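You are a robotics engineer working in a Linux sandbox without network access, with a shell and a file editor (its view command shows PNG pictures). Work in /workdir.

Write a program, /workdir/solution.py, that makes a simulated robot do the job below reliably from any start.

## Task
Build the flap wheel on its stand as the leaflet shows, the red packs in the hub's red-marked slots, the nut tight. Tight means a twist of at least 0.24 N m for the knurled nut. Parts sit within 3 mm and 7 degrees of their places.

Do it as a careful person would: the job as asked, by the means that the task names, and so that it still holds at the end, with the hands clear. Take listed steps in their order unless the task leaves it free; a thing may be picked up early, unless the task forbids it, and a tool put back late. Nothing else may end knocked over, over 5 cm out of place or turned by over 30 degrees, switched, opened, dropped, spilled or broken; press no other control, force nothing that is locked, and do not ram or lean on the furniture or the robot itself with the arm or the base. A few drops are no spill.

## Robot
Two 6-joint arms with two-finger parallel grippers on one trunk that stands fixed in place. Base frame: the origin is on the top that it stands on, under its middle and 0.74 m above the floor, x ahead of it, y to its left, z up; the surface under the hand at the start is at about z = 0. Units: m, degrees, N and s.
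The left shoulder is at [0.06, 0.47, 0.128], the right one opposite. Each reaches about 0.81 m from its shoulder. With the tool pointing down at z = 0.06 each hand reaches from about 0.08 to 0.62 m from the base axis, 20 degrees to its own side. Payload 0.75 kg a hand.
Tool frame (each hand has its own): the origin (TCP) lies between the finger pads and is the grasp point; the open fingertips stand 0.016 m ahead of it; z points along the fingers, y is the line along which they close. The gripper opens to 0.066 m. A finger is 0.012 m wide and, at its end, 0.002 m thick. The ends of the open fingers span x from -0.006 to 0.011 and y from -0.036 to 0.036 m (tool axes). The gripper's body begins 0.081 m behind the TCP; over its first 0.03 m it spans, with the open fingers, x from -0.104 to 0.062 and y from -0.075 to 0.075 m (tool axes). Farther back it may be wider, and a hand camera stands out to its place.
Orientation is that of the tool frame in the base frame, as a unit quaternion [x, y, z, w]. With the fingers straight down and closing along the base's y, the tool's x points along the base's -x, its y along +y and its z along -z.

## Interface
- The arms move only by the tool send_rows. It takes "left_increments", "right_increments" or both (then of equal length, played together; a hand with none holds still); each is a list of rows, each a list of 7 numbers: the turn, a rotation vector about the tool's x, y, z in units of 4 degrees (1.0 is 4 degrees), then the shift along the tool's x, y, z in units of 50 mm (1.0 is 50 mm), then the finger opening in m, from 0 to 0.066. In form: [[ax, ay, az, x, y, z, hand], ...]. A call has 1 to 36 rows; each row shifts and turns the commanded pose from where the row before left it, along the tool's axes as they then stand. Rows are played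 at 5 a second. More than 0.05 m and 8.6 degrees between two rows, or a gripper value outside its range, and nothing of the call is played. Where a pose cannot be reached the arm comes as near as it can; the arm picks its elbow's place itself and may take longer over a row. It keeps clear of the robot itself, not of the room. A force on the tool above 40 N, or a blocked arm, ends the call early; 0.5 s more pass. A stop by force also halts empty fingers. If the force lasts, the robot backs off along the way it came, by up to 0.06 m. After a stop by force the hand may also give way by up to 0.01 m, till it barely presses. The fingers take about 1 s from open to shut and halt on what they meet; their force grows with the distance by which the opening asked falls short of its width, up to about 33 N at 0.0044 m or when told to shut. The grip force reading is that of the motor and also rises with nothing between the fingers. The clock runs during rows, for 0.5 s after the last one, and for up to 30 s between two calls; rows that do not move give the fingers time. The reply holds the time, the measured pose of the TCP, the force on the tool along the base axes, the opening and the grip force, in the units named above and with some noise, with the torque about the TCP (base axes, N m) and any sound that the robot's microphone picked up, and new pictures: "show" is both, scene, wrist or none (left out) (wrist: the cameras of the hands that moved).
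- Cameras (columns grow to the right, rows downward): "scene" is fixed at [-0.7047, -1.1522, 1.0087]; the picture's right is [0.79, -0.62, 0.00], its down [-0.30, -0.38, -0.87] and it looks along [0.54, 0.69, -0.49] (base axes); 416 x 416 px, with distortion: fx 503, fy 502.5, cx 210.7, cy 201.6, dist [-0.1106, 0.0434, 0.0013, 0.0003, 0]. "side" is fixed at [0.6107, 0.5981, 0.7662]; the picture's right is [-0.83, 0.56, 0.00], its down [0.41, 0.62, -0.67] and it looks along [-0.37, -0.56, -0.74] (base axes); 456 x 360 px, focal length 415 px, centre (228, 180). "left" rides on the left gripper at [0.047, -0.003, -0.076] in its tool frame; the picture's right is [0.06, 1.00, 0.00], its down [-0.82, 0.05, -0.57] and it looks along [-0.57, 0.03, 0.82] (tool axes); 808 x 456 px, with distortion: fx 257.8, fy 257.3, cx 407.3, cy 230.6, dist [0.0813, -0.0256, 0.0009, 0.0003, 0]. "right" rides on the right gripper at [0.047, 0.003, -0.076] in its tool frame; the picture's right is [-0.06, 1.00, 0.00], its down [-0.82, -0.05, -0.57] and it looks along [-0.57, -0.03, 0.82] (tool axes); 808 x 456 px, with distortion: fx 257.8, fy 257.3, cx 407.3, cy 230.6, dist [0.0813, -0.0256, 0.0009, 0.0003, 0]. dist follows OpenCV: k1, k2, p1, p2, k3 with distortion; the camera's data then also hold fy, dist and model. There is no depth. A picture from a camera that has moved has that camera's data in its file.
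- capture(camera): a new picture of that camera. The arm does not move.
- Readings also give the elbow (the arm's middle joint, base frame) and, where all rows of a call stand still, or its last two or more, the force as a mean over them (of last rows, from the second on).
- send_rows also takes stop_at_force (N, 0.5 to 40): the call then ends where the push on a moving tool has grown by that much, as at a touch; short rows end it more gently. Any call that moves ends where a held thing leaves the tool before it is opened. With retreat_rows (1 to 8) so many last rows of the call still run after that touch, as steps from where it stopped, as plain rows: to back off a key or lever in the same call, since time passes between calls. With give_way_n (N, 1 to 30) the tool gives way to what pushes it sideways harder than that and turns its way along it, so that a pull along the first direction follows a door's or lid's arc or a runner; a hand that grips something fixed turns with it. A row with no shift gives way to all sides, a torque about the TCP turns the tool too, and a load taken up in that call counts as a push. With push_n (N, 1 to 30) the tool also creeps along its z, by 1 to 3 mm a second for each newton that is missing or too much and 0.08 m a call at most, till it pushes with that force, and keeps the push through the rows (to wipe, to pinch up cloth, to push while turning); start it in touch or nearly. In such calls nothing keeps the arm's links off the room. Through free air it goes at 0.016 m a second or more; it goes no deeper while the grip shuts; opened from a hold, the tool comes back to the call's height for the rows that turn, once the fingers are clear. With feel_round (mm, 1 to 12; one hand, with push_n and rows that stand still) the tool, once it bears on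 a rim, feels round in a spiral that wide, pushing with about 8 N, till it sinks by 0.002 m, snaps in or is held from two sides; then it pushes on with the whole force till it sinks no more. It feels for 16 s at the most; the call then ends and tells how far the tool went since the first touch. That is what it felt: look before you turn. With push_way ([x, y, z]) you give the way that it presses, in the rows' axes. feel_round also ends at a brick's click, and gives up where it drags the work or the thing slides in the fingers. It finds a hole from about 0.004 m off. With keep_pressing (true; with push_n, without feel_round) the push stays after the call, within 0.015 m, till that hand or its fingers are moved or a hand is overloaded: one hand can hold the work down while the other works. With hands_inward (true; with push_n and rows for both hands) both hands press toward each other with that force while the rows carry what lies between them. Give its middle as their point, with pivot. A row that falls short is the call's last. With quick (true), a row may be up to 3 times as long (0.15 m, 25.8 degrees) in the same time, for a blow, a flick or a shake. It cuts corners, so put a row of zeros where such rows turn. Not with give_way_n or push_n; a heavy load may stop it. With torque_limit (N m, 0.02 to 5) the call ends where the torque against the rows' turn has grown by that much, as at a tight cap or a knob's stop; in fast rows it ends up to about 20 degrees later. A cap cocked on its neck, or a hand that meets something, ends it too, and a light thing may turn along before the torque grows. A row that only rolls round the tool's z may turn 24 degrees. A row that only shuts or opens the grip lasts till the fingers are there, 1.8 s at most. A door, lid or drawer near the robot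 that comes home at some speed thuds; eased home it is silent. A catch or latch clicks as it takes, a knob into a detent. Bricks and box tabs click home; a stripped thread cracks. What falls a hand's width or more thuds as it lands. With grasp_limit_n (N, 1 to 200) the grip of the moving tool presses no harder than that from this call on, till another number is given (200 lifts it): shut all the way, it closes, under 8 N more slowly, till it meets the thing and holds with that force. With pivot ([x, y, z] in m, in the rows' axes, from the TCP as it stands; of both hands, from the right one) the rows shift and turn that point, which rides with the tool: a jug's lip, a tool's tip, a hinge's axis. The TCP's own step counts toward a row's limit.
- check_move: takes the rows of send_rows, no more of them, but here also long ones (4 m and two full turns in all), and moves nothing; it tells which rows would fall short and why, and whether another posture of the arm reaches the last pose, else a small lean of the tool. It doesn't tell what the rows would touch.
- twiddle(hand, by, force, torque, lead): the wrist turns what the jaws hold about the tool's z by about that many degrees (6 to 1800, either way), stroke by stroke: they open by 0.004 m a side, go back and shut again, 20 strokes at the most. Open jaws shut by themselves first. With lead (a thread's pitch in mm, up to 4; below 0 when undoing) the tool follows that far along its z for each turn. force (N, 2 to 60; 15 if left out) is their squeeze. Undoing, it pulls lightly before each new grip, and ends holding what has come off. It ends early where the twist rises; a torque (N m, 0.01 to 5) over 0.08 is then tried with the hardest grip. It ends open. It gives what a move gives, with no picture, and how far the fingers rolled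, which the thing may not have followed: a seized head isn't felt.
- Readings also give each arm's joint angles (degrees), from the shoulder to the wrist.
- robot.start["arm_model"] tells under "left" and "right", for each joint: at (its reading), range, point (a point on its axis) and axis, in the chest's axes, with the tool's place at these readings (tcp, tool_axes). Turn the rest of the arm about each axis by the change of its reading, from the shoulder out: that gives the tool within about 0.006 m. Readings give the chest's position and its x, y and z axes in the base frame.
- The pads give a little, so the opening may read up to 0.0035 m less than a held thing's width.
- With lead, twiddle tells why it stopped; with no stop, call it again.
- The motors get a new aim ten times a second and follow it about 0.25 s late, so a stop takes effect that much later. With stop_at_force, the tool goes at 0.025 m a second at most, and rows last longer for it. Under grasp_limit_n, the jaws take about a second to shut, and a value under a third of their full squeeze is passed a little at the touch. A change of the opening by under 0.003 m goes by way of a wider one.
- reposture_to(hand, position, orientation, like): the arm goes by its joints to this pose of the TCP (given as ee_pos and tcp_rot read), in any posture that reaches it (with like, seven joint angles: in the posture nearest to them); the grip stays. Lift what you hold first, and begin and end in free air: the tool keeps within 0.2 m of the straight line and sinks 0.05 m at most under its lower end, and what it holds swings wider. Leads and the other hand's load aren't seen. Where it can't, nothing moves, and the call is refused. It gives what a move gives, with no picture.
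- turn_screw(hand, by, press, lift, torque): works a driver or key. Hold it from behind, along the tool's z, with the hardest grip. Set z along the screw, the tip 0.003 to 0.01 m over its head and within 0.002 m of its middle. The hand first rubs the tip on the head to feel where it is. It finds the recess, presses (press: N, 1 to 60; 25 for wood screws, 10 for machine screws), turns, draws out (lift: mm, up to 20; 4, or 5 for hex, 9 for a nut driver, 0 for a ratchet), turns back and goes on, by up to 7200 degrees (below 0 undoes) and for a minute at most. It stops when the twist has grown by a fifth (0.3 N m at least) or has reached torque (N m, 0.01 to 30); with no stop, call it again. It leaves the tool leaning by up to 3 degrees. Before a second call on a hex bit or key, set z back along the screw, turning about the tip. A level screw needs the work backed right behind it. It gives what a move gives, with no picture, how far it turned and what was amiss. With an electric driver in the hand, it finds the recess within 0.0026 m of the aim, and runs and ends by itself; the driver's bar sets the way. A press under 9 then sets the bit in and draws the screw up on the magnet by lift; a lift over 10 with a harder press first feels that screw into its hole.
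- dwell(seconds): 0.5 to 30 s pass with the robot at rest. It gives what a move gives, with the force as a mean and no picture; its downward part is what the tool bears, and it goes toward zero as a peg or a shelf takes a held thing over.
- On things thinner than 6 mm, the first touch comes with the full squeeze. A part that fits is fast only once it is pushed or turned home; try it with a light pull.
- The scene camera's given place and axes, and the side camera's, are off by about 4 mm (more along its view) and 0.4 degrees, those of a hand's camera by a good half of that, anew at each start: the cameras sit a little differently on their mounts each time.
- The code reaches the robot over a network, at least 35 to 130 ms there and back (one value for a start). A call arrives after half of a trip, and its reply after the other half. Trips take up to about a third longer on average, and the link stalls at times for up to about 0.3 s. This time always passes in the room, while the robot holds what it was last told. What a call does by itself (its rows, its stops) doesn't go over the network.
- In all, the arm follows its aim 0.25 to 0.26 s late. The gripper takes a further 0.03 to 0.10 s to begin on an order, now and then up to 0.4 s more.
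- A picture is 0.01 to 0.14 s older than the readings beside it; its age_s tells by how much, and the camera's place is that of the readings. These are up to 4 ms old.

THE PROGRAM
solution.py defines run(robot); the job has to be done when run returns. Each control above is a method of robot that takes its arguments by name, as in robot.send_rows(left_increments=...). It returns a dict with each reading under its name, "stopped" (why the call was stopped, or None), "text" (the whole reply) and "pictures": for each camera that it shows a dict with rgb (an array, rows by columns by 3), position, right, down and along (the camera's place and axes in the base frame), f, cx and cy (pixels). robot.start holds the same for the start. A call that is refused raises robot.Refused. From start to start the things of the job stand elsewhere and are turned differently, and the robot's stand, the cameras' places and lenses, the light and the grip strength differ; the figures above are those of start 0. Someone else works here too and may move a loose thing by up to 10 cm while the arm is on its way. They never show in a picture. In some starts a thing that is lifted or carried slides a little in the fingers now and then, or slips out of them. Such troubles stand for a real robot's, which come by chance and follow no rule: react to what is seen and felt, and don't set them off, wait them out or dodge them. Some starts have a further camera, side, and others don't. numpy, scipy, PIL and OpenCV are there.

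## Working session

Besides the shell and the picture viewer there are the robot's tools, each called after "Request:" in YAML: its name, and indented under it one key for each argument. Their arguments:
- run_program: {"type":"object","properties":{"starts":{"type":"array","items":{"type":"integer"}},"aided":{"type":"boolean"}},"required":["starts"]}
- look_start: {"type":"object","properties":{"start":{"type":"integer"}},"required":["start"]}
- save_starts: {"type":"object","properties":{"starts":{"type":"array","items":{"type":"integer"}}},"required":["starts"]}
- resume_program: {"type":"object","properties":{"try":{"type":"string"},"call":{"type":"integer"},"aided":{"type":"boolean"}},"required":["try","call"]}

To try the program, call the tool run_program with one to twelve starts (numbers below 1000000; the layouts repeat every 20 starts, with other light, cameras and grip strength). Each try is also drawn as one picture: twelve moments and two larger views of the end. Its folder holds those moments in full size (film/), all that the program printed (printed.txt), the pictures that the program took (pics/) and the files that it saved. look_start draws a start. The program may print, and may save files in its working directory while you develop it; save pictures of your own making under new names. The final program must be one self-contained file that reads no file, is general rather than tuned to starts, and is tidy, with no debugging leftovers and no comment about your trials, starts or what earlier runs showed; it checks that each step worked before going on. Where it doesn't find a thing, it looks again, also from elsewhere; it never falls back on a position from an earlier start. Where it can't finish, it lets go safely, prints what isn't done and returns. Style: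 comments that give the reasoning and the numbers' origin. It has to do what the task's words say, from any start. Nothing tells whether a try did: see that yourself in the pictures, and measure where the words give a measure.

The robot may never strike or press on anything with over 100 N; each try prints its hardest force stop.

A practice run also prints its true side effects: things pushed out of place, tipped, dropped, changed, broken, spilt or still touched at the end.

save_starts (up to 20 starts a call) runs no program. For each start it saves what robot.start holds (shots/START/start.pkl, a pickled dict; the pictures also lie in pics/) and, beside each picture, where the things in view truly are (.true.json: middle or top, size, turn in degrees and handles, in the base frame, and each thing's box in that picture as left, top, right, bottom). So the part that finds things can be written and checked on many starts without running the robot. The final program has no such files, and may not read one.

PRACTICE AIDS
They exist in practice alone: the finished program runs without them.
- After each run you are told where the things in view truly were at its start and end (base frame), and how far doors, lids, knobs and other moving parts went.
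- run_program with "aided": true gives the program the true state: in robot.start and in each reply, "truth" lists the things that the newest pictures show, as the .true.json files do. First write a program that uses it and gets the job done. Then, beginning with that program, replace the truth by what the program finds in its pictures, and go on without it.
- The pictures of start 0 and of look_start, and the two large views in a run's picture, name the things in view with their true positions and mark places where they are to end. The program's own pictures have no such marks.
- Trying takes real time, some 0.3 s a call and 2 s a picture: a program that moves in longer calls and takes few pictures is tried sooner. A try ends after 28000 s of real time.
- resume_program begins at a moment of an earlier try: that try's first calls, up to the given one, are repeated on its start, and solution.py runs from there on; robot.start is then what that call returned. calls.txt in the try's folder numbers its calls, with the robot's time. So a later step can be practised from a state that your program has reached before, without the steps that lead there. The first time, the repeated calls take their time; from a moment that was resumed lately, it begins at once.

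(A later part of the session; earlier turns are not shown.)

```bash
cd /workdir && cat src/e_arm.py src/f_parts.py src/g_room.py
```

```text
# ---------------------------------------------------------------- the arms

DOWN = pose(np.diag([-1.0, 1.0, -1.0]))
OPEN = 0.066
# Half width of each joint's friction band: a joint only moves once its aim is this far ahead of it.
# The shoulder's grows with the arm's weight on it, and is given for each metre of reach.
SLACK = np.array([0.17, 1.72, 0.43, 0.18, 0.21, 0.18]) * DEG
SCATTER = np.repeat([0.15 * DEG, 0.5 * MM], 3)  # each move is aimed about this far off, anew every time
ROW_SHIFT, ROW_TURN = 0.05, 4 * DEG  # units of send_rows


def hand_down(position, yaw=0.0, pitch=0.0):
    """A tool pose. At yaw 0 the camera is on the robot's side; pitch swings it over the fingertips."""
    return shift(*position) @ spin(yaw) @ pose(turn((0, pitch, 0))) @ DOWN


def angle_about(axis, a, b):
    return np.arctan2((np.cross(a, b) * axis).sum(-1), (a * b).sum(-1))


class Chain:
    """An arm's kinematics: waist, two parallel pitch joints and a wrist whose three axes meet."""

    def __init__(self, start, hand):
        model = start["arm_model"][hand]
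        self.used = np.linalg.norm(model["axis"], axis=1) > 0.5
        self.q0 = np.array(model["at"])[self.used] * DEG
        self.limits = np.array(model["range"])[self.used] * DEG
        self.axes = unit(np.array(model["axis"])[self.used])
        self.points = np.array(model["point"])[self.used] + start["chest position"]
        self.T0 = pose(Rotation.from_matrix(np.transpose(model["tool_axes"])).as_matrix(),
                       np.add(model["tcp"], start["chest position"]))
        self.shoulder, elbow, wrist = self.points[[1, 2, 4]]
        self.upper, self.fore = np.linalg.norm(elbow - self.shoulder), np.linalg.norm(wrist - elbow)
        self.wrist = apply(inv(self.T0), wrist)
        self.angles0, axes, _ = self.geometry(self.T0)
        self.signs = np.sign((np.array(axes) * self.axes).sum(1))

    def geometry(self, T):
        """The elbow-up posture for tool poses T: six angles, their axes, and the reach left over."""
        arm = T[..., :3, :3] @ self.wrist + T[..., :3, 3] - self.shoulder
        length = np.linalg.norm(arm, axis=-1)
        out = unit(arm * (1, 1, 0))
        across = np.cross(UP, out)
        a, b = self.upper, self.fore
        dip = np.arctan2(-arm[..., 2], (arm * out).sum(-1)) \
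            - np.arccos(np.clip((a * a + length ** 2 - b * b) / (2 * a * length), -1, 1))
        bend = np.arccos(np.clip((length ** 2 - a * a - b * b) / (2 * a * b), -1, 1))
        fore = out * np.cos(dip + bend)[..., None] - UP * np.sin(dip + bend)[..., None]
        tool = T[..., :3, 2]
        hinge = unit(np.cross(fore, tool))
        angles = [np.arctan2(out[..., 1], out[..., 0]), dip, bend, angle_about(fore, across, hinge),
                  angle_about(hinge, fore, tool), angle_about(tool, hinge, T[..., :3, 1])]
        return np.stack(angles, -1), [UP, across, across, fore, hinge, tool], a + b - length

    def joints(self, T):
        return wrap(self.q0 + self.signs * (self.geometry(T)[0] - self.angles0))

    def forward(self, q, jacobian=False):
        T, lines = np.eye(4), []
        for axis, point, angle in zip(self.axes, self.points, q - self.q0):
            lines.append((T[:3, :3] @ axis, apply(T, point)))
            R = turn(axis * angle)
            T = T @ pose(R, point - R @ point)
        T = T @ self.T0
        if not jacobian:
            return T
        axes, points = np.array(lines).transpose(1, 0, 2)
        return T, np.c_[axes, np.cross(axes, T[:3, 3] - points)].T


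def error(T, goal):
    """Turn and shift from T to the goal, in the base's axes."""
    return np.r_[turn_vec(goal[:3, :3] @ T[:3, :3].T), goal[:3, 3] - T[:3, 3]]


class Arm:
    """One arm, worked in true poses: the readings, mended by the joints' offsets and the foot's place."""

    def __init__(self, robot, hand):
        self.robot, self.hand = robot, hand
        self.chain = Chain(robot.start, hand)
        self.side = 1 if hand == "left" else -1
        self.errors, self.offsets, self.base = np.zeros(15), np.zeros(6), np.eye(4)  # what the calibration finds
        self.held = None  # the part in the jaws, with its pose in the tool's frame
        self.barred = []  # poses that the robot would not take
        self.grip = OPEN
        self.read(robot.start)
        self.aim = self.q  # the posture that the motors were last told to take
        picture = robot.start["pictures"][hand]
        axes = Rotation.from_matrix(np.c_[picture["right"], picture["down"], picture["along"]]).as_matrix()
        self.mount = self.first_mount = inv(self.T) @ pose(axes, picture["position"])

    def read(self, reply):
        """Joint angles come in steps of 0.1 degree; the tool's place, in steps of 0.1 mm, refines them."""
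        self.reply = reply
        self.width = reply[self.hand + "_gripper_width"]
        q = np.array(reply[self.hand + "_joint angles"])[self.chain.used] * DEG
        T, J = self.chain.forward(q, True)
        told = pose(Rotation.from_quat(reply[self.hand + "_tcp_rot"]).as_matrix(), reply[self.hand + "_ee_pos"])
        w = 1 / np.array([0.035 * DEG] * 3 + [0.04 * MM] * 3)
        A = np.vstack([J * w[:, None], np.eye(6) / (0.035 * DEG)])
        self.q = q + np.linalg.lstsq(A, np.r_[error(T, told) * w, np.zeros(6)], rcond=None)[0]

    def tool(self, q):
        return self.base @ self.chain.forward(q + self.offsets)

    @property
    def T(self):
        return self.tool(self.q)

    @property
    def wrist_turn(self):
        """The last joint's angle, counted about the tool's z."""
        return self.chain.signs[5] * self.q[5]

    def joints(self, T):
        return wrap(self.chain.joints(inv(self.base) @ T) - self.offsets)

    def spare(self, T):
        """By how much the arm falls short of being stretched."""
        return self.chain.geometry(inv(self.base) @ T)[2]

    def reaches(self, T):
        """Whether poses can be taken with some reach and some of each joint's range to spare."""
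        q, (low, high) = self.joints(T), self.chain.limits.T
        inside = ((q > low + 8 * DEG) & (q < high - 8 * DEG)).all(-1)
        return inside & (self.spare(T) > 12 * MM) & (q[..., 4] > 20 * DEG)

    def refuses(self, T):
        return any(apart(T, B) < 30 * MM and np.linalg.norm(gap(T, B)[:3]) < 14 * DEG for B in self.barred)

    def slack(self, q):
        reach = np.hypot(*(apply(self.chain.forward(q), self.chain.wrist) - self.chain.shoulder)[:2])
        return SLACK * (1, reach, 1, 1, 1, 1)

    def rows(self, aims):
        poses = [self.chain.forward(q) for q in [self.aim] + list(aims)]
        steps = [gap(a, b) / ([ROW_TURN] * 3 + [ROW_SHIFT] * 3) for a, b in zip(poses, poses[1:])]
        return [np.round(np.r_[step, self.grip], 7).tolist() for step in steps]

    def send(self, aims, expect=None, look=False, **options):
        """Plays joint aims, one a row. True if all were played."""
        reply = self.robot.send_rows(**{self.hand + "_increments": self.rows(aims)}, **options,
                                     **({"show": "wrist"} if look else {}))
        self.read(reply)
        if reply["stopped"] or "out of reach" in reply["text"]:
            self.aim = self.q
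            return False
        # The aim cannot be read back, and a load shifts it. Where a move in free air misses the posture
        # expected, half of the miss is put down to that and half to chance.
        self.aim = aims[-1] if expect is None else aims[-1] + (self.q - expect) / 2
        return True

    def jaws(self, opening, **options):
        """Moves the fingers alone."""
        self.grip = float(np.clip(opening, 0, OPEN))
        return self.send([self.aim], **options)

    def roll(self, angle, step, **options):
        """Turns the last joint alone, about the tool's z, by at most `step` a row. True if it went all the way."""
        count = int(abs(angle) / step) + 1
        rows = [[0, 0, angle / count / ROW_TURN, 0, 0, 0, self.grip]] * count
        self.read(self.robot.send_rows(**{self.hand + "_increments": rows}, **options))
        self.aim = self.q if self.reply["stopped"] else self.aim + np.eye(6)[5] * self.chain.signs[5] * angle
        return not self.reply["stopped"]

    def solve(self, T):
        """The closed form's posture, with its last 0.3 mm mended by a step of Newton's."""
        q = self.joints(T)
        there, J = self.chain.forward(q + self.offsets, True)
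        return q + np.linalg.lstsq(J, error(self.base @ there, T), rcond=1e-3)[0]

    def straight(self, goal, start=None):
        """Postures along the straight way to a pose."""
        start = self.T if start is None else start
        way = error(start, goal)
        n = int(max(np.linalg.norm(way[3:]) / (10 * MM), np.linalg.norm(way[:3]) / (5 * DEG))) + 1
        return [self.solve(pose(turn(way[:3] * t) @ start[:3, :3], start[:3, 3] + way[3:] * t))
                for t in np.arange(1, n + 1) / n]

    def follow(self, path, pace=30 * MM, touch=False, **options):
        """Takes the joints along a path, at most `pace` a row, with a soft start and end.

        With `touch`, the path may end against something, and the arm then keeps pressing on it.
        """
        path = np.array([self.q] + list(path))
        poses = [self.chain.forward(q) for q in path]
        steps = np.array([gap(a, b) for a, b in zip(poses, poses[1:])])
        rows = np.maximum(np.linalg.norm(steps[:, 3:], axis=1) / pace, np.linalg.norm(steps[:, :3], axis=1) / (7 * DEG))
        along = np.r_[0, np.cumsum(rows + 1e-9)]
        n = int(np.ceil(along[-1])) + 2
        speed = np.minimum(np.minimum(np.arange(1, n + 1), np.arange(n, 0, -1)), 3)
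        stops = np.array([np.interp(np.r_[0, np.cumsum(speed)] / speed.sum() * along[-1], along, column)
                          for column in path.T]).T
        # A joint with next to no way to go is aimed at the middle of its band, where chance leaves it alone.
        ways = np.sign(np.diff(stops, axis=0)) * (np.ptp(path, axis=0) > 0.02 * DEG)
        aims = [q + way * self.slack(q) for q, way in zip(stops, np.vstack([ways[:1], ways]))]
        while len(aims) > 35:
            if not self.send(aims[:30], **{k: v for k, v in options.items() if k != "look"}):
                return False
            aims = aims[30:]
        return self.send(aims + aims[-1:], None if touch else path[-1], **options)

    def swing(self, q, start=None):
        """Postures along the way on which all joints turn evenly."""
        start = self.q if start is None else start
        return list(np.linspace(start, q, int(np.abs(q - start).max() / (3 * DEG)) + 2)[1:])

    def edge_toward(self, goal, within, at=(0, 0, 0), **options):
        """One short move to a pose, by just those joints that gain more than their scatter spoils.

        What counts is the angle, and the place of the tool's point `at`, in units of (angle, sideways, height).
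        """
        T, J = self.chain.forward(self.q + self.offsets, True)
        scatter = np.linalg.inv(J) * SCATTER
        size = np.linalg.norm(scatter, axis=1)
        leak = size * np.exp(-0.95 * self.slack(self.q) / size)  # what gets past the band of a joint at rest
        J[3:] += np.cross(J[:3].T, T[:3, :3] @ at).T
        J /= np.repeat(within, (3, 2, 1))[:, None]
        miss, ways = J @ (self.solve(goal) - self.q), []
        for code in range(1, 64):
            moved, step = (code >> np.arange(6)) & 1 > 0, np.zeros(6)
            step[moved] = np.linalg.lstsq(J[:, moved], miss, rcond=None)[0]
            spoilt = ((J[:, moved] @ scatter[moved]) ** 2).sum() + ((J * leak)[:, ~moved] ** 2).sum()
            ways.append((((J @ step - miss) ** 2).sum() + spoilt, step))
        return self.follow([self.q + min(ways, key=lambda way: way[0])[1]], 4 * MM, **options)

    def settle(self, goal, within, at=(0, 0, 0), tries=10):
        """Homes in on a pose; each try is a throw of the dice, so later ones may be a little farther off."""
        for n in range(tries + 1):
            miss = error(self.T @ shift(*at), goal @ shift(*at)) / np.repeat(within, (3, 2, 1))
            if max(np.abs(miss).max(), np.hypot(*miss[3:5])) < 1 + n / 10:
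                return True
            if n == tries or not self.edge_toward(goal, within, at):
                return False


# ---------------------------------------------------------------- the parts
# Sizes are those of the parts' visible edges, measured in close pictures from several sides.
# Each frame has its origin in the middle of the underside.

STUD_TOP, SQUARE_TOP = 105 * MM, 72 * MM
PLATE_TOP = 10 * MM
HUB_HEIGHT, PACK_HEIGHT = 36 * MM, 35 * MM
PACK_RADIUS = 43.65 * MM  # a pack's middle from the spindle, with its root centred in the T-slot
SEAT = dict(flange=30 * MM, hub=38 * MM, red=38 * MM, green=38 * MM, cover=74 * MM, spacer=82 * MM, nut=90 * MM)
HEIGHT = dict(flange=8 * MM, hub=HUB_HEIGHT, red=PACK_HEIGHT, green=PACK_HEIGHT, cover=8 * MM, spacer=8 * MM,
              nut=17 * MM)
WIDTH = dict(flange=58 * MM, hub=55 * MM, red=12 * MM, green=12 * MM, cover=58 * MM, spacer=26 * MM, nut=34 * MM)
ALIKE = dict(hub=4, flange=24, cover=24, spacer=24, nut=24)  # poses in a full turn that look the same
PACKS = ("red", "green")
FALLEN = ("fallen red", "fallen green")
HEIGHT.update(dict.fromkeys(FALLEN, 15 * MM))
WIDTH.update(dict.fromkeys(FALLEN, 56 * MM))
CROSSWISE = dict(zip(PACKS + FALLEN, np.array([56, 56, 35, 35]) * MM))  # the width along x rather than y
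# A fallen pack lies on its clamp and the end of its flaps. In its frame, y runs from the root to the flaps.
ON_SIDE = pose(turn((3.55 * DEG, 0, 0)) @ np.roll(np.eye(3), 1, 0), (-PACK_HEIGHT / 2, 0, 5.7 * MM))
ROOT = np.array([-25.1, 0, 0]) * MM  # the middle of the lower end of a pack's root
STEPS = ["flange", "hub"] + ["red"] * 4 + ["green"] * 4 + ["cover", "spacer", "nut"]  # the leaflet's order


def stand_shape():
    s = Shape(3 * MM)
    s.prism(box(-49.8, 49.8, -74.75, 74.75) * MM, 0, 9.4 * MM, DARK)
    s.outline(box(-44.9, -32.6, -45.4, 45.4) * MM, 9.4 * MM, LIGHT)  # the label
    for x, y in box(-37.0, 37.0, -62.15, 62.15):
        s.prism(ring(4.97, 6, (x, y)) * MM, 9.4 * MM, 13.2 * MM, LIGHT, rims=(False, True), sides=False)
    s.prism(ring(19.65) * MM, 9.4 * MM, 29 * MM, smooth=True)
    s.prism(box(-6.5, 6.5, -6.5, 6.5) * MM, 29 * MM, 69.6 * MM)
    s.spacing = 2 * MM
    s.prism(ring(3.87, 24) * MM, 69.6 * MM, 102.5 * MM, smooth=True, rims=(False, False))
    s.prism(ring(3.0, 12) * MM, 102.5 * MM, 104.6 * MM, sides=False, rims=(False, True))
    return s.done()


def hub_shape():
    s = Shape(1.6 * MM)
    s.prism(ring(27.65, 64) * MM, 0, HUB_HEIGHT, smooth=True, skip=range(7, 64, 8))
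    s.outline(box(-6.95, 6.95, -6.95, 6.95) * MM, HUB_HEIGHT)
    slot = np.array([(27.5, 2.2), (22.47, 2.2), (22.47, 4.55), (14.57, 4.55)]) * MM
    for k in range(8):
        s.outline(turned(np.vstack([slot, slot[::-1] * (1, -1)]), k * np.pi / 4), HUB_HEIGHT, closed=False)
    for k in range(4):
        s.outline(turned(box(8.55, 13.75, -3.95, 3.95) * MM, k * np.pi / 2), HUB_HEIGHT, RED)
    return s.done()


def pack_shape(colour):
    """Along x: the root, its neck, the clamp, and the flaps."""
    s = Shape(1.5 * MM)
    s.prism(box(-28.15, -22.1, -3.7, 3.7) * MM, 0, PACK_HEIGHT, DARK, fine=(1, 3))
    s.prism(box(-22.1, -13.9, -1.45, 1.45) * MM, 0, PACK_HEIGHT, DARK, skip=(1, 3), sides=False)
    s.prism(box(-13.9, -7.6, -4.85, 4.85) * MM, 0, PACK_HEIGHT, DARK, fine=(1, 3))
    s.spacing = 0.5 * MM
    s.outline(np.array([(-7.6, 4.4), (-7.6, -4.4)]) * MM, PACK_HEIGHT, colour, closed=False)
    s.spacing = 2.5 * MM
    s.prism(np.array([(-7.6, -4.6), (27.9, -7.45), (27.9, 7.45), (-7.6, 4.6)]) * MM, 0, PACK_HEIGHT, colour,
            skip=(3,), fine=(1,))
    return s.done()


def disc_shape(radius, hole, height, cue=ANY, steel=False, chamfer=0.0):
    """Sizes in mm. A steel disc's side mirrors the table, so that only its top shows.

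    On a dull one, the hole shows by where its chamfers end and the light comes through.
    """
    s = Shape(1.5 * MM)
    s.bore = hole * MM
    s.prism(ring(radius * MM), 0, height * MM, cue, smooth=True, rims=(not steel, True), sides=not steel)
    corners = ring(hole * MM, 24)
    for z, cap in ((height - chamfer, UP), (chamfer, -UP))[:2 if chamfer else 1]:
        for a, b in zip(corners, np.roll(corners, -1, 0)):
            wall = -np.r_[unit(a + b), 0]
            s.edge(np.r_[a, z * MM], np.r_[b, z * MM], cap, wall, -cap - wall)
    return s.done()


def finger_shape(opening):
    """The straight edges of both fingers, in the tool's frame: tip, inner back edge, outer front edge."""
    s = Shape(1.7 * MM)
    for side in (-1, 1):
        for a, b, inward in (((6.5, 0, 16), (0.3, 0, 16), (0, 1, -1)),
                             ((-2.4, 0.26, 13.3), (-17.5, 4.41, -28.2), (1, 1, 0)),
                             ((8.7, 3.5, 13.6), (15.8, 18.0, -21.2), (-1, -1, 0))):
            a, b = ((np.array(p) * MM + (0, opening / 2, 0)) * (1, side, 1) for p in (a, b))
            s.edge(a, b, -UP, -UP, np.array(inward) * (1, side, 1), DARK)
    return s.done()


# Corners of the convex pieces that make up a finger's outline, in mm from the middle of its pad.
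FINGER_PIECES = [[(8.3, 0, 16), (8.3, 2.6, 16), (-1.5, 0, 16), (-30, 7.8, -62), (20, 26, -42), (20, 5, -42)],
                 [(x, y, z) for x, z in ((15.5, -24), (21, -31), (27, -44), (29, -54), (0, -70), (-25, -70))
                  for y in (4.5, 27 if z > -60 else 40)]]

SHAPES = dict(stand=stand_shape(), hub=hub_shape(), red=pack_shape(RED), green=pack_shape(GREEN),
              flange=disc_shape(28.75, 10.95, 8, steel=True), cover=disc_shape(28.8, 5.7, 8, BLUE),
              spacer=disc_shape(12.8, 4.8, 8, chamfer=0.8), nut=disc_shape(16.0, 4.4, 17, steel=True))
SHAPES.update({fallen: SHAPES[kind].moved(ON_SIDE) for kind, fallen in zip(PACKS, FALLEN)})


def finger_mask(view, mount, opening):
    mask = np.zeros(view.blocked.shape, np.uint8)
    for side in (-1, 1):
        for piece in FINGER_PIECES:
            P = apply(inv(mount), (np.array(piece) * MM + (0, opening / 2, 0)) * (1, side, 1))
            cv2.fillConvexPoly(mask, cv2.convexHull(np.rint(view.project(P)).astype(np.int32)), 1)
    return cv2.dilate(mask, np.ones((7, 7), np.uint8)) > 0


def find_mount(view, told, opening):
    """The camera's true place on the hand, from the fingers in its picture. The told one is some mm off."""
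    shape, T = finger_shape(opening), inv(told)
    shifts = lattice((9 * MM, 1.5 * MM), (9 * MM, 1.5 * MM), (18 * MM, 2 * MM))
    best = shifts[scan(Edges(view, shape, T), T, shifts, 2.5).argmax()]
    fit = Fit(lambda x: [(view, shape, inv(nudge(x)) @ T)], [0.2 * DEG] * 3 + [2 * MM, 2 * MM, 4 * MM],
              (8, 5, 3, 2, 1.5), np.r_[0, 0, 0, -best])
    return inv(fit.poses[0]), fit.quality[0]


# ---------------------------------------------------------------- the room

def leaflet_shape():
    """An A3 sheet that leans back; the origin is under the middle of its lower edge."""
    s = Shape(10 * MM)
    half, run, rise = 211 * MM, 143 * MM, 266 * MM
    face = unit([-rise, 0, run])
    corners = np.array([(0, half, 0), (0, -half, 0), (run, -half, rise), (run, half, rise)])
    for a, b in zip(corners, np.roll(corners, -1, 0)):
        s.edge(a, b, face, face, corners.mean(0) - (a + b) / 2, LIGHT)
    s.solid(box(0, run + 50 * MM, -half, half), 0, rise)
    A, b = s.solids.pop()
    s.solids.append((np.vstack([A, face]), np.r_[b, 0]))
    return s.done()


def block_shape(*prisms):
    s = Shape(20 * MM)
    for outline, top in prisms:
        s.prism(outline, 0, top)
    return s.done()


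SHAPES.update(leaflet=leaflet_shape(), wheel=block_shape((ring(0.073, 16), 0.074), (ring(0.029, 16), STUD_TOP)),
              mast=block_shape((ring(0.047, 16), 0.07), (ring(0.036, 16), 0.14), (box(-0.2, 0.02, -0.02, 0.02), 0.6)),
              foot=block_shape((ring(0.105, 8), 0.025), (ring(0.07, 8), 0.16)))
# What is kept clear round a thing, for the doubt about its place; 1.5 mm for anything else.
MARGIN = dict(leaflet=8 * MM, bin=10 * MM, mast=4 * MM, foot=4 * MM)


def skin(low, high, step):
    """Points all over a tapering block; its ends are given as (x0, x1, y0, y1, z) in mm."""
    low, high = np.array(low, float), np.array(high, float)
    size = np.maximum(low, high)[[1, 3]] - np.minimum(low, high)[[0, 2]]
    lines = [np.linspace(0, 1, int(length / step) + 2) for length in (*size, abs(high[4] - low[4]))]
    u = np.stack(np.meshgrid(*lines), -1).reshape(-1, 3)
    u = u[((u == 0) | (u == 1)).any(1)]
    x0, x1, y0, y1, z = (low + u[:, 2:] * (high - low)).T
    return np.c_[x0 + u[:, 0] * (x1 - x0), y0 + u[:, 1] * (y1 - y0), z] * MM


# The hand in the tool's frame. Fingers: y counts outward from the pad. Body: rail, camera, bracket, wrist.
FINGER = np.vstack([skin((-2, 9, 0, 3, 16), (-17, 17, 0, 19, -24), 4),
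                    skin((-17, 18, 0, 20, -25), (-33, 33, 0, 32, -72), 9)])
BODY = np.vstack([skin((-35, 35, -77, 77, -75), (-35, 35, -77, 77, -115), 12),
                  skin((0, 64, -15, 15, -66), (0, 64, -15, 15, -100), 8),
                  skin((-106, 0, -26, 26, -81), (-106, 0, -26, 26, -160), 13),
                  skin((-42, 42, -42, 42, -115), (-42, 42, -42, 42, -240), 20)])
BODY_MARGIN = 4 * MM  # on top of a thing's: a degree's lean moves the hand's body by 2 to 4 mm
TIP = 16 * MM  # the fingertips ahead of the TCP


def fingers(opening):
    one = FINGER + (0, opening / 2, 0)
    return np.vstack([one, one * (1, -1, 1)])


class Thing:
    def __init__(self, kind, T, shape=None):
        self.kind, self.T, self.shape = kind, T, shape or SHAPES[kind]
        self.name = kind.split()[-1]  # the same whether it stands or has fallen
        self.sought = False

    @property
    def points(self):
        return apply(self.T, self.shape.P)


def at_rest(part):
    """How a part stands or lies once it has been let go on the table."""
    if part.kind in FALLEN and abs(part.T[2, 0]) > 0.7:
        return Thing(part.name, level(part.T @ ON_SIDE))
    return Thing(part.kind, level(part.T))


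def clearance(P, things, enough=30 * MM):
    """The room between some points of the base frame and the nearest of the things."""
    for thing in things:
        there = apply(inv(thing.T), P)
        margin = MARGIN.get(thing.kind, 1.5 * MM)
        near = (np.hypot(*there[:, :2].T) < thing.shape.radius + margin + enough) \
            & (there[:, 2] < thing.shape.height + margin + enough)
        if near.any():
            enough = min(enough, thing.shape.distance(there[near]) - margin)
    return enough


def vacant(part, things):
    """Whether the core of a part lies outside all of these things."""
    return clearance(apply(part.T, (part.shape.P + UP * part.shape.height / 2) / 2), things) > -2 * MM


def hand_clearance(T, opening, things):
    body = apply(T, BODY)
    return min(clearance(apply(T, fingers(opening)), things), clearance(body, things) - BODY_MARGIN,
               body[:, 2].min() - 2 * BODY_MARGIN)
```

```bash
cd /workdir && cat src/h_see.py src/i_plan.py
```

```text
# ---------------------------------------------------------------- finding things

CELL = 3 * MM
# The bench top within the arms' reach, as a map whose first index runs along x.
MAP = lattice((0.39, CELL), (0.66, CELL)).reshape(261, 441, 2) + (0.33, 0)
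PAINT = dict(zip(PACKS + FALLEN, (RED, GREEN) * 2), cover=BLUE)  # all else is grey, from black to white


def table_tint(views):
    """The bench's tint to one camera, and whether the bench is so bright to it that it may show as white."""
    bench = lattice((0.18, 0.01), (0.3, 0.01), None) + (0.27, 0, 0)
    colours = np.vstack([view.colours(uv[seen]) for view in views for uv, seen in [view.pixels(bench)] if seen.any()])
    green = np.median(colours[:, 1])
    return np.median(tint(colours[(colours.max(1) < CLIPPED) & (colours[:, 1] > 0.7 * green)]), 0), green > 225


def paint_map(views, paint, z):
    """For each cell, the share of the views in which a point at height z has this colour."""
    P = np.dstack([MAP, np.full(MAP.shape[:2], z)]).astype(np.float32)
    hits, seen = np.sum([view.shows(P, paint) for view in views], 0)
    return (hits / (seen + 0.2)).astype(np.float32)


def rim_map(views, radius, z):
    """For each cell, how well the edges at height z run round it in a circle; this needs no colours."""
    P = np.dstack([MAP, np.full(MAP.shape[:2], z)]).astype(np.float32)
    edges, count = 0, 0.5
    for view in views:
        uv, seen = view.pixels(P)
        flat = view.colours(uv)
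        slope = (cv2.Sobel(flat, -1, 0, 1) + 1j * cv2.Sobel(flat, -1, 1, 0)) / (8 * (25 + flat.mean(2)))[..., None]
        doubled = (slope ** 2).sum(2)  # with its angle doubled, a step up counts like a step down
        seen = cv2.erode(seen.astype(np.uint8), np.ones((3, 3))) * (0.3 / np.linalg.norm(P - view.eye, axis=2)) ** 3
        edges, count = edges + seen * doubled / (np.abs(doubled) + 0.06 ** 2), count + seen
    half = int(radius / CELL) + 2
    cells = lattice((half, 1), (half, 1)).reshape(2 * half + 1, -1, 2) @ (1, 1j)
    band = np.exp(-(np.abs(cells) - radius / CELL) ** 2 / 0.7 ** 2)
    circle = band / band.sum() * np.exp(2j * np.angle(cells))
    return sum(cv2.filter2D(part(edges / count), -1, part(circle), borderType=0) for part in (np.real, np.imag))


def spots(share, outline, rim, yaws, count, bonus=0.0):
    """The places and headings at which an outline is best filled, and a rim round it is not."""
    half = int((np.linalg.norm(outline, axis=1).max() + rim) / CELL) + 1
    cells = lattice((half, 1), (half, 1)).reshape(2 * half + 1, -1, 2) * CELL
    out = unit(np.roll(outline, -1, 0) - outline) @ [[0, -1], [1, 0]]
    scores = []
    for yaw in yaws:
        beyond = (turned(cells, -yaw) @ out.T - (out * outline).sum(1)).max(2)
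        inner, outer = beyond < 0, (beyond > 0) & (beyond < rim)
        scores.append(cv2.filter2D(share, -1, inner / inner.sum() - outer / outer.sum(), borderType=0))
    best, which = np.max(scores, 0) + bonus, np.argmax(scores, 0)
    found = []
    for _ in range(count):
        i, j = np.unravel_index(best.argmax(), best.shape)
        found.append((best[i, j], shift(*MAP[i, j], 0) @ spin(yaws[which[i, j]])))
        best[np.linalg.norm(MAP - MAP[i, j], axis=2) < 25 * MM] = -1
    return found


def covered(things, margin):
    """The cells of the map on which these things stand."""
    mask = np.zeros(MAP.shape[:2], np.uint8)
    for thing in things:
        cells = (thing.points[:, :2] - MAP[0, 0]) / CELL
        cv2.fillConvexPoly(mask, cv2.convexHull(np.rint(cells[:, ::-1]).astype(np.int32)), 1)
    return cv2.distanceTransform(1 - mask, cv2.DIST_L2, 3) * CELL <= margin


def in_sight(views, shape, T, others=(), most=4):
    """The views that show a thing best: nearly whole, and from near."""
    worth = []
    for view in views:
        seen = view.back @ T
        points = len(Edges(view, shape, seen, [(thing.shape, view.back @ thing.T) for thing in others]))
        share = view.pixels(apply(T, shape.P))[1].mean()
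        worth.append(points * share ** 2 / np.linalg.norm(seen[:3, 3]) if share > 0.4 and points > 12 else 0)
    return [views[i] for i in np.argsort(worth)[::-1][:most] if worth[i] > 0.25 * max(worth)]


def lock_on_stand(view, T, wide):
    """The stand's fit to one view; wide, while the arm's pose is still some degrees in doubt."""
    shape = SHAPES["stand"]
    if wide:
        starts = []
        for flip in (0, np.pi):
            near, = seek([view], shape, T @ spin(flip), lattice(None, None, (12 * DEG, 6 * DEG)),
                         lattice((44 * MM, 4 * MM), (44 * MM, 4 * MM), (10 * MM, 10 * MM)), 3)
            starts += seek([view], shape, near, lattice((4 * DEG, 4 * DEG), (4 * DEG, 4 * DEG), (3 * DEG, 3 * DEG)),
                           lattice((9 * MM, 3 * MM), (9 * MM, 3 * MM), (12 * MM, 6 * MM)), 2, keep=2)
    else:
        starts = seek([view], shape, T, lattice(None, None, None), lattice((12 * MM, 2 * MM), (12 * MM, 2 * MM), None), 2)
    fits = [fit_pose([view], shape, start, [3 * DEG] * 3 + [10 * MM] * 3, (), (6, 4, 3, 2, 1.5)) for start in starts]
    return best_of(fits)


class Sighting:
    """A thing's pose as one camera saw it, with weights for the six numbers of a miss."""

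    def __init__(self, view, thing, fit):
        self.view, self.thing, self.seen = view, thing, fit.poses[0]
        self.used = slice(6 - len(fit.cov), 6)
        # No fit is trusted beyond the lens data and the camera's mount: 0.15 degrees, 0.5 mm.
        floor = np.diag(np.repeat([0.15 * DEG, 0.5 * MM], 3)[self.used] ** 2)
        self.weights = np.linalg.inv(np.linalg.cholesky(fit.cov + floor))


# How far an arm may be off. The hand is told to lie some mm out of place but some degrees askew, so the
# wrist's joints get most. After the six joints: the foot's tilt and shift, and the camera's turn on the hand.
SPREAD = np.r_[np.array([0.8, 0.5, 0.5, 2.5, 2.5, 2.5, 0.4, 0.4, 0.0]) * DEG, [3 * MM] * 3, [0.2 * DEG] * 3]


def calibrate(arms, views, sightings):
    """Finds the arms' errors, and the things' places on the table, that bear out all sightings."""
    things = list(dict.fromkeys(s.thing for s in sightings))
    starts = [level(thing.T) for thing in things]
    views = list(dict.fromkeys(s.view for s in sightings)), views

    def take(x, some):
        for arm, errors in zip(arms, x[:30].reshape(2, 15)):
            arm.errors, scaled = errors, errors * SPREAD
            foot = shift(*arm.chain.shoulder[:2], 0)
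            arm.offsets, arm.base = scaled[:6], foot @ nudge(scaled[6:12]) @ inv(foot)
            arm.mount = pose(turn(scaled[12:])) @ arm.first_mount  # about the TCP, which the fingers have fixed
        for thing, start, (dx, dy, yaw) in zip(things, starts, x[30:].reshape(-1, 3)):
            thing.T = start @ shift(dx * 0.01, dy * 0.01, 0) @ spin(yaw * 2 * DEG)
        for view in some:
            view.update()

    def misses(x):
        take(x, views[0])
        return np.concatenate([s.weights @ gap(s.seen, s.view.back @ s.thing.T)[s.used] for s in sightings]
                              + [x[:30], x[30:] / 10])

    x = np.r_[arms[0].errors, arms[1].errors, np.zeros(3 * len(things))]
    result = least_squares(misses, x, loss="soft_l1", f_scale=2, max_nfev=8)
    take(result.x, views[1])
    return np.sqrt(np.mean(result.fun ** 2))


def find_stand(arms, views, robot_parts):
    """Finds the stand and, by its sight from all sides, the joints' offsets."""
    share = paint_map(views, GREY, PLATE_TOP) * ~covered(robot_parts, 30 * MM)
    for _, T in spots(share, box(-50, 50, -75, 75) * MM, 25 * MM, np.arange(-90, 90, 6) * DEG, 6):
        stand, sightings = Thing("stand", T), []
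        for view in in_sight(views, stand.shape, T, most=len(views)):
            known = any(s.view.arm is view.arm for s in sightings)
            fit = lock_on_stand(view, stand.T, not known)
            if known and fit.overall < 0.6:
                fit = lock_on_stand(view, stand.T, True)
            if fit.overall > 0.6 and len(fit.edges[0]) > 120:  # true fits reach 0.7 to 0.9, false ones 0.45
                stand.T = stand.T if sightings else fit.T
                sightings.append(Sighting(view, stand, fit))
                calibrate(arms, views, sightings)
        if all(sum(s.view.arm is arm for s in sightings) >= 2 for arm in arms):
            return stand, sightings
    return None, []


def find_leaflet(arms, views, robot_parts):
    """Where the leaflet stands, no view sees the table. Each camera's colours are tried alone, too."""
    shape, fits = SHAPES["leaflet"], []
    for some in [views] + [[view for view in views if view.arm is arm] for arm in arms]:
        hidden = np.clip(1 - 3 * paint_map(some, TABLE, 0), 0, 1) * paint_map(some, GREY, 10 * MM)
        hidden *= ~covered(robot_parts, 30 * MM)
        for _, T in spots(hidden, box(0, 0.1, -0.211, 0.211), 30 * MM, np.arange(-45, 46, 3) * DEG, 3):
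            T, = seek(views, shape, T, lattice(None, None, (2 * DEG, 2 * DEG)),
                      lattice((20 * MM, 4 * MM), (30 * MM, 5 * MM), None), 3)
            fits.append(fit_pose(views, shape, T, [0, 0, 2 * DEG, 10 * MM, 10 * MM, 0], (), (8, 5, 3)))
        best = best_of(fits)
        if best.overall > 0.4:
            break
    return Thing("leaflet", best.T), best.overall


def find_bins(views):
    """The yellow bin, as a block of its height on what is yellow both low down and higher up."""
    yellow = np.minimum(paint_map(views, YELLOW, 10 * MM), paint_map(views, YELLOW, 70 * MM)) > 0.4
    yellow = cv2.morphologyEx(yellow.astype(np.uint8), cv2.MORPH_OPEN, np.ones((5, 5), np.uint8))
    count, labels = cv2.connectedComponents(cv2.dilate(yellow, np.ones((25, 25), np.uint8)))
    bins = []
    for k in range(1, count):
        points = MAP[(labels == k) & (yellow > 0)].astype(np.float32)
        middle, size, angle = cv2.minAreaRect(points)
        shape = block_shape((box(-1, 1, -1, 1) * size / 2, 0.13))
        bins.append(Thing("bin", shift(*middle, 0) @ spin(angle * DEG), shape))
    return bins


def paint_share(views, kind, T):
    """How much of a part's top face shows in a colour that it may have. Steel and holes may show the table's."""
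    if kind in PACKS:
        P = lattice((15 * MM, 5 * MM), (3 * MM, 3 * MM), None) + (10 * MM, 0, PACK_HEIGHT - 2 * MM)
    elif kind in FALLEN:
        P = lattice((12 * MM, 6 * MM), (12 * MM, 6 * MM), None) + (0, 10 * MM, 12 * MM)
    else:
        P = np.c_[ring(SHAPES[kind].radius * 0.72, 16), np.full(16, HEIGHT[kind])]
    paints = [PAINT[kind]] if kind in PAINT else [GREY, TABLE]
    hits, seen = np.sum([view.shows(apply(T, P), *paints) for view in views], (0, 2))
    return (hits + 0.5) / (seen + 0.5)


def lock_on_part(views, kind, T, others, doubt, turns=None):
    """The fit of a part that rests level within `doubt` of T."""
    shape = SHAPES[kind]
    if turns is None:
        turns = {1: np.arange(0, 360, 15), 4: np.arange(0, 90, 9), 24: [0]}[ALIKE.get(kind, 1)]
    step = max(doubt / 6, 1.5 * MM)
    starts = seek(views, shape, T, np.outer(turns, UP * DEG), lattice((doubt, step), (doubt, step), None), 2, keep=2)
    sigma = [0, 0, 8 * DEG * (len(turns) > 1), 4 * MM, 4 * MM, 0]
    return best_of(fit_pose(views, shape, start, sigma, others, (4, 3, 2)) for start in starts)


def likely_places(views, kind, floor, area, count):
    """Packs are told by their colour. Round parts are told mostly by their rim, as steel mirrors the table."""
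    paint, radius = PAINT.get(kind, GREY), SHAPES[kind].radius
    if kind in ALIKE:
        top = floor + HEIGHT[kind]
        share, rim = paint_map(views, paint, top) * area, rim_map(views, radius, top) * area
        return spots(share / 3, ring(radius, 16), 9 * MM, [0], count, 2 * rim / 3)
    flaps = box(-18, 18, -6, 6) if kind in PACKS else box(-17, 17, -17, 17)
    share = paint_map(views, paint, floor + HEIGHT[kind] - 3 * MM) * area
    return spots(share, flaps * MM, 9 * MM, np.arange(0, 180, 30) * DEG, count)


def candidates(views, kind, count, others, floor, area, aslant):
    """Parts of a kind that may rest at a height within an area of the map, as (worth, part)."""
    known = [thing.points for thing in others if thing.kind not in MARGIN]
    rest = [view.without([P[P[:, 2] > floor + 5 * MM] for P in known]) for view in views]
    for score, T in likely_places(rest, kind, floor, area, count):
        T, near = raised(T, floor), [thing for thing in others if apart(thing.T, T) < thing.shape.radius + 0.15]
        best = in_sight(views, SHAPES[kind], T, near, 3)
        if score > 0.15 and best:
            fit = lock_on_part(best, kind, T, near, 9 * MM if kind in ALIKE else 18 * MM)
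            if aslant and len(best) > 1:
                leaning = lean_fit(best, kind, fit.T, near)
                fit = leaning if leaning.overall > fit.overall + 0.08 else fit
            yield fit.overall * np.sqrt(score * paint_share(best, kind, fit.T)), Thing(kind, fit.T)


def lean_fit(views, kind, T, others):
    """The fit of a part that rests with one side on something."""
    starts = seek(views, SHAPES[kind], T, lattice((16 * DEG, 8 * DEG), (16 * DEG, 8 * DEG), None),
                  lattice((6 * MM, 3 * MM), (6 * MM, 3 * MM), (9 * MM, 3 * MM)), keep=2)
    sigma = [6 * DEG, 6 * DEG, 5 * DEG * (ALIKE.get(kind, 1) < 24), 3 * MM, 3 * MM, 3 * MM]
    return best_of(fit_pose(views, SHAPES[kind], start, sigma, others, (5, 3, 2)) for start in starts)


def find_parts(views, wanted, others, ledges=None):
    """Looks for the wanted parts; the others are things that are known already.

    Ledges, as (height, area), are given where parts may have been dropped: those may also lie or lean.
    """
    floors, found = [(0.0, ~covered(others, 0))] + (ledges or []), []
    for name in dict.fromkeys(wanted):
        for kind in [name] + [kind for kind in FALLEN if ledges and kind.endswith(name)]:
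            for floor, area in floors:
                found += candidates(views, kind, wanted.count(name) + 2, others, floor, area, bool(ledges))
    parts, wanted = [], list(wanted)
    for worth, part in sorted(found, key=lambda pair: -pair[0]):
        if part.name in wanted and worth > 0.2 and vacant(part, parts + others):
            parts.append(part)
            wanted.remove(part.name)
    return parts


def sight_parts(views, parts, others):
    """Each part's place in each view that shows it well, for the calibration."""
    sightings = []
    for part in parts:
        near = [thing for thing in others + parts
                if thing is not part and apart(thing.T, part.T) < thing.shape.radius + 0.1]
        for view in in_sight(views, part.shape, part.T, near, 6):
            T, = seek([view], part.shape, part.T, [UP * 0], lattice((9 * MM, 1.5 * MM), (9 * MM, 1.5 * MM), None))
            fit = fit_pose([view], part.shape, T, [0, 0, 0, 5 * MM, 5 * MM, 5 * MM], near, (3, 2, 1.5))
            if fit.overall > 0.5:
                sightings.append(Sighting(view, part, fit))
    return sightings


# ---------------------------------------------------------------- planning holds and ways

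HOVER = 45 * MM  # over a hold on the table; the fingertips then clear the tallest part by 10 mm
LOOSEN = 6 * MM  # by so much the jaws open to let go
# Where the middle of the fingertips goes. Packs are held by the flaps, so far out that the fingers
# fit between two neighbours; flat parts as low as is safe.
TIP_AT = dict(red=(5, 0, 14), green=(5, 0, 14), hub=(0, 0, 13), flange=(0, 0, 1.3), cover=(0, 0, 1.3),
              spacer=(0, 0, 1.3), nut=(0, 0, 2.5), **dict.fromkeys(FALLEN, (0, 0, 1.5)))


def holds(kind, fitting):
    """Ways to hold a part, as (cost, the tool's pose in the part's frame).

    To fit a pack, the camera must be on the side of its root; to fit a round part, the tool must be upright.
    """
    pitches = (0, 10, -10, 20, -20, 30, -30, -42) if not fitting else (-4, 4, -12, 12, 20) if kind in PACKS else (0,)
    yaws = (22.5, 67.5) if kind == "hub" else (0,) if fitting or kind in ALIKE else (0, 180, 90, 270)
    # The tips' middle is 3 mm off the tool's axis; the nut has to be on that axis to be turned.
    middle = shift(0 if kind == "nut" and fitting else -3 * MM, 0, -TIP)
    found = []
    for pitch in pitches:
        for yaw in yaws:
            by_ends = kind in PACKS and yaw % 180 > 0
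            tip = np.multiply(TIP_AT[kind], (not by_ends, 1, 1)) + UP * 5 * abs(np.sin(pitch * DEG))
            found.append((abs(pitch - pitches[0]) / 10 + 2 * by_ends, hand_down(tip * MM, yaw * DEG, pitch * DEG) @ middle))
    return found


def tipping_holds():
    """Ways to hold a fallen pack by its ends, so aslant that a quarter turn of the hand stands it up.

    The pitches leave the hand's body 10 mm over the table before and after; the tips are on the upper half.
    """
    found = []
    for cost, pitch in ((0, 36), (0.5, 31), (1, -46), (1.5, -50)):
        hold = hand_down(np.array([6.5 * np.sign(pitch), 0, 5.5]) * MM, 0, pitch * DEG) @ shift(-3 * MM, 0, -TIP)
        found += [(cost, hold), (cost, spin(np.pi) @ hold)]
    return found


def stood_up(hold):
    """A tipping hold in the frame of the standing pack, which is the same either way up."""
    hold = inv(ON_SIDE) @ hold
    return hold if hold[2, 2] < 0 else pose(turn((np.pi, 0, 0)), UP * PACK_HEIGHT) @ hold


def alike(kind, T):
    """The poses in which a part looks just as it does at T."""
    count = ALIKE.get(kind, 1)
    return [T @ spin(k * 2 * np.pi / count) for k in range(count)]


def span(kind, hold):
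    """A part's width between the jaws."""
    return CROSSWISE[kind] if kind in CROSSWISE and abs(hold[0, 1]) > 0.7 else WIDTH[kind]


def rate(arm, tool, rise, opening, things):
    """The cost of coming straight down on a pose, or None if that cannot be done."""
    if not arm.reaches(np.array([tool, raised(tool, rise)])).all() or arm.refuses(tool):
        return None
    room = np.inf
    for height in np.linspace(0, rise, 4):
        room = min(room, hand_clearance(raised(tool, height), opening, things))
        if room < 0:
            return None
    spare = arm.spare(raised(tool, rise))
    return 2 * np.exp(-room / (6 * MM)) + 2 * np.exp(-spare / (20 * MM)) + abs(arm.joints(tool)[5]) / 6


def best_way(arm, poses, hold, rise, widths, things):
    """The cheapest (cost, part's pose, opening) among some poses of a part, for one way to hold it."""
    found = []
    for n, opening in enumerate(widths):
        for T in poses:
            cost = rate(arm, T @ hold, rise, opening, things)
            if cost is not None:
                found.append((cost + n, T, opening))
        if found:
            return min(found, key=lambda way: way[0])
    return None


def lifted(arm, T, z):
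    """Straight up from T to a height; nearer to the shoulder, where that would be out of reach."""
    T = raised(T, max(z - T[2, 3], 0))
    inward = unit((arm.chain.shoulder - T[:3, 3]) * (1, 1, 0))
    while arm.spare(T) < 5 * MM:
        T = shift(*inward * 5 * MM) @ T
    return T


def route(arm, goal, things):
    """Postures that lead to a pose: up, across with all joints turning evenly, and down. The lowest clear one."""
    def room(q, above_parts):
        T = arm.tool(q)
        P = np.vstack([fingers(max(arm.width, arm.grip))] + ([apply(arm.held.T, arm.held.shape.P)] if arm.held else []))
        P, body = apply(T, P), apply(T, BODY)
        # A part may have been moved to where it is not known to be, so the way across clears the tallest.
        floor = P[:, 2].min() - HUB_HEIGHT + 6 * MM if above_parts else np.inf
        return min(clearance(P, things), clearance(body, things) - BODY_MARGIN, floor)

    start, tried = arm.T, []
    ends = min(room(arm.q, False), room(arm.solve(goal), False))
    low = min(start[2, 3], goal[2, 3])
    for via in (False, True):
        for z in [low] + [z for z in (0.10, 0.13, 0.16, 0.19, 0.23, 0.28) if z > low + 0.01]:
            a, b = lifted(arm, start, z), lifted(arm, goal, z)
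            up, down = arm.straight(a), arm.straight(goal, b)
            stops = [up[-1], arm.solve(b)]
            if via:
                middle = arm.solve(hand_down((0.27, 0.25 * arm.side, max(z, 0.16))))
                stops.insert(1, np.r_[middle[:5], np.mean(stops, 0)[5]])
            across = [q for p, r in zip(stops, stops[1:]) for q in arm.swing(r, p)]
            # Near its ends the way need not be freer than they are.
            worst = min([room(q, True) - 12 * MM for q in across[::2]]
                        + [room(q, False) - min(ends - 1 * MM, 3 * MM) for q in (up + down)[::2]])
            if worst > 0:
                return up + across + down
            tried.append((worst, up + across + down))
    return max(tried, key=lambda pair: pair[0])[1]
```

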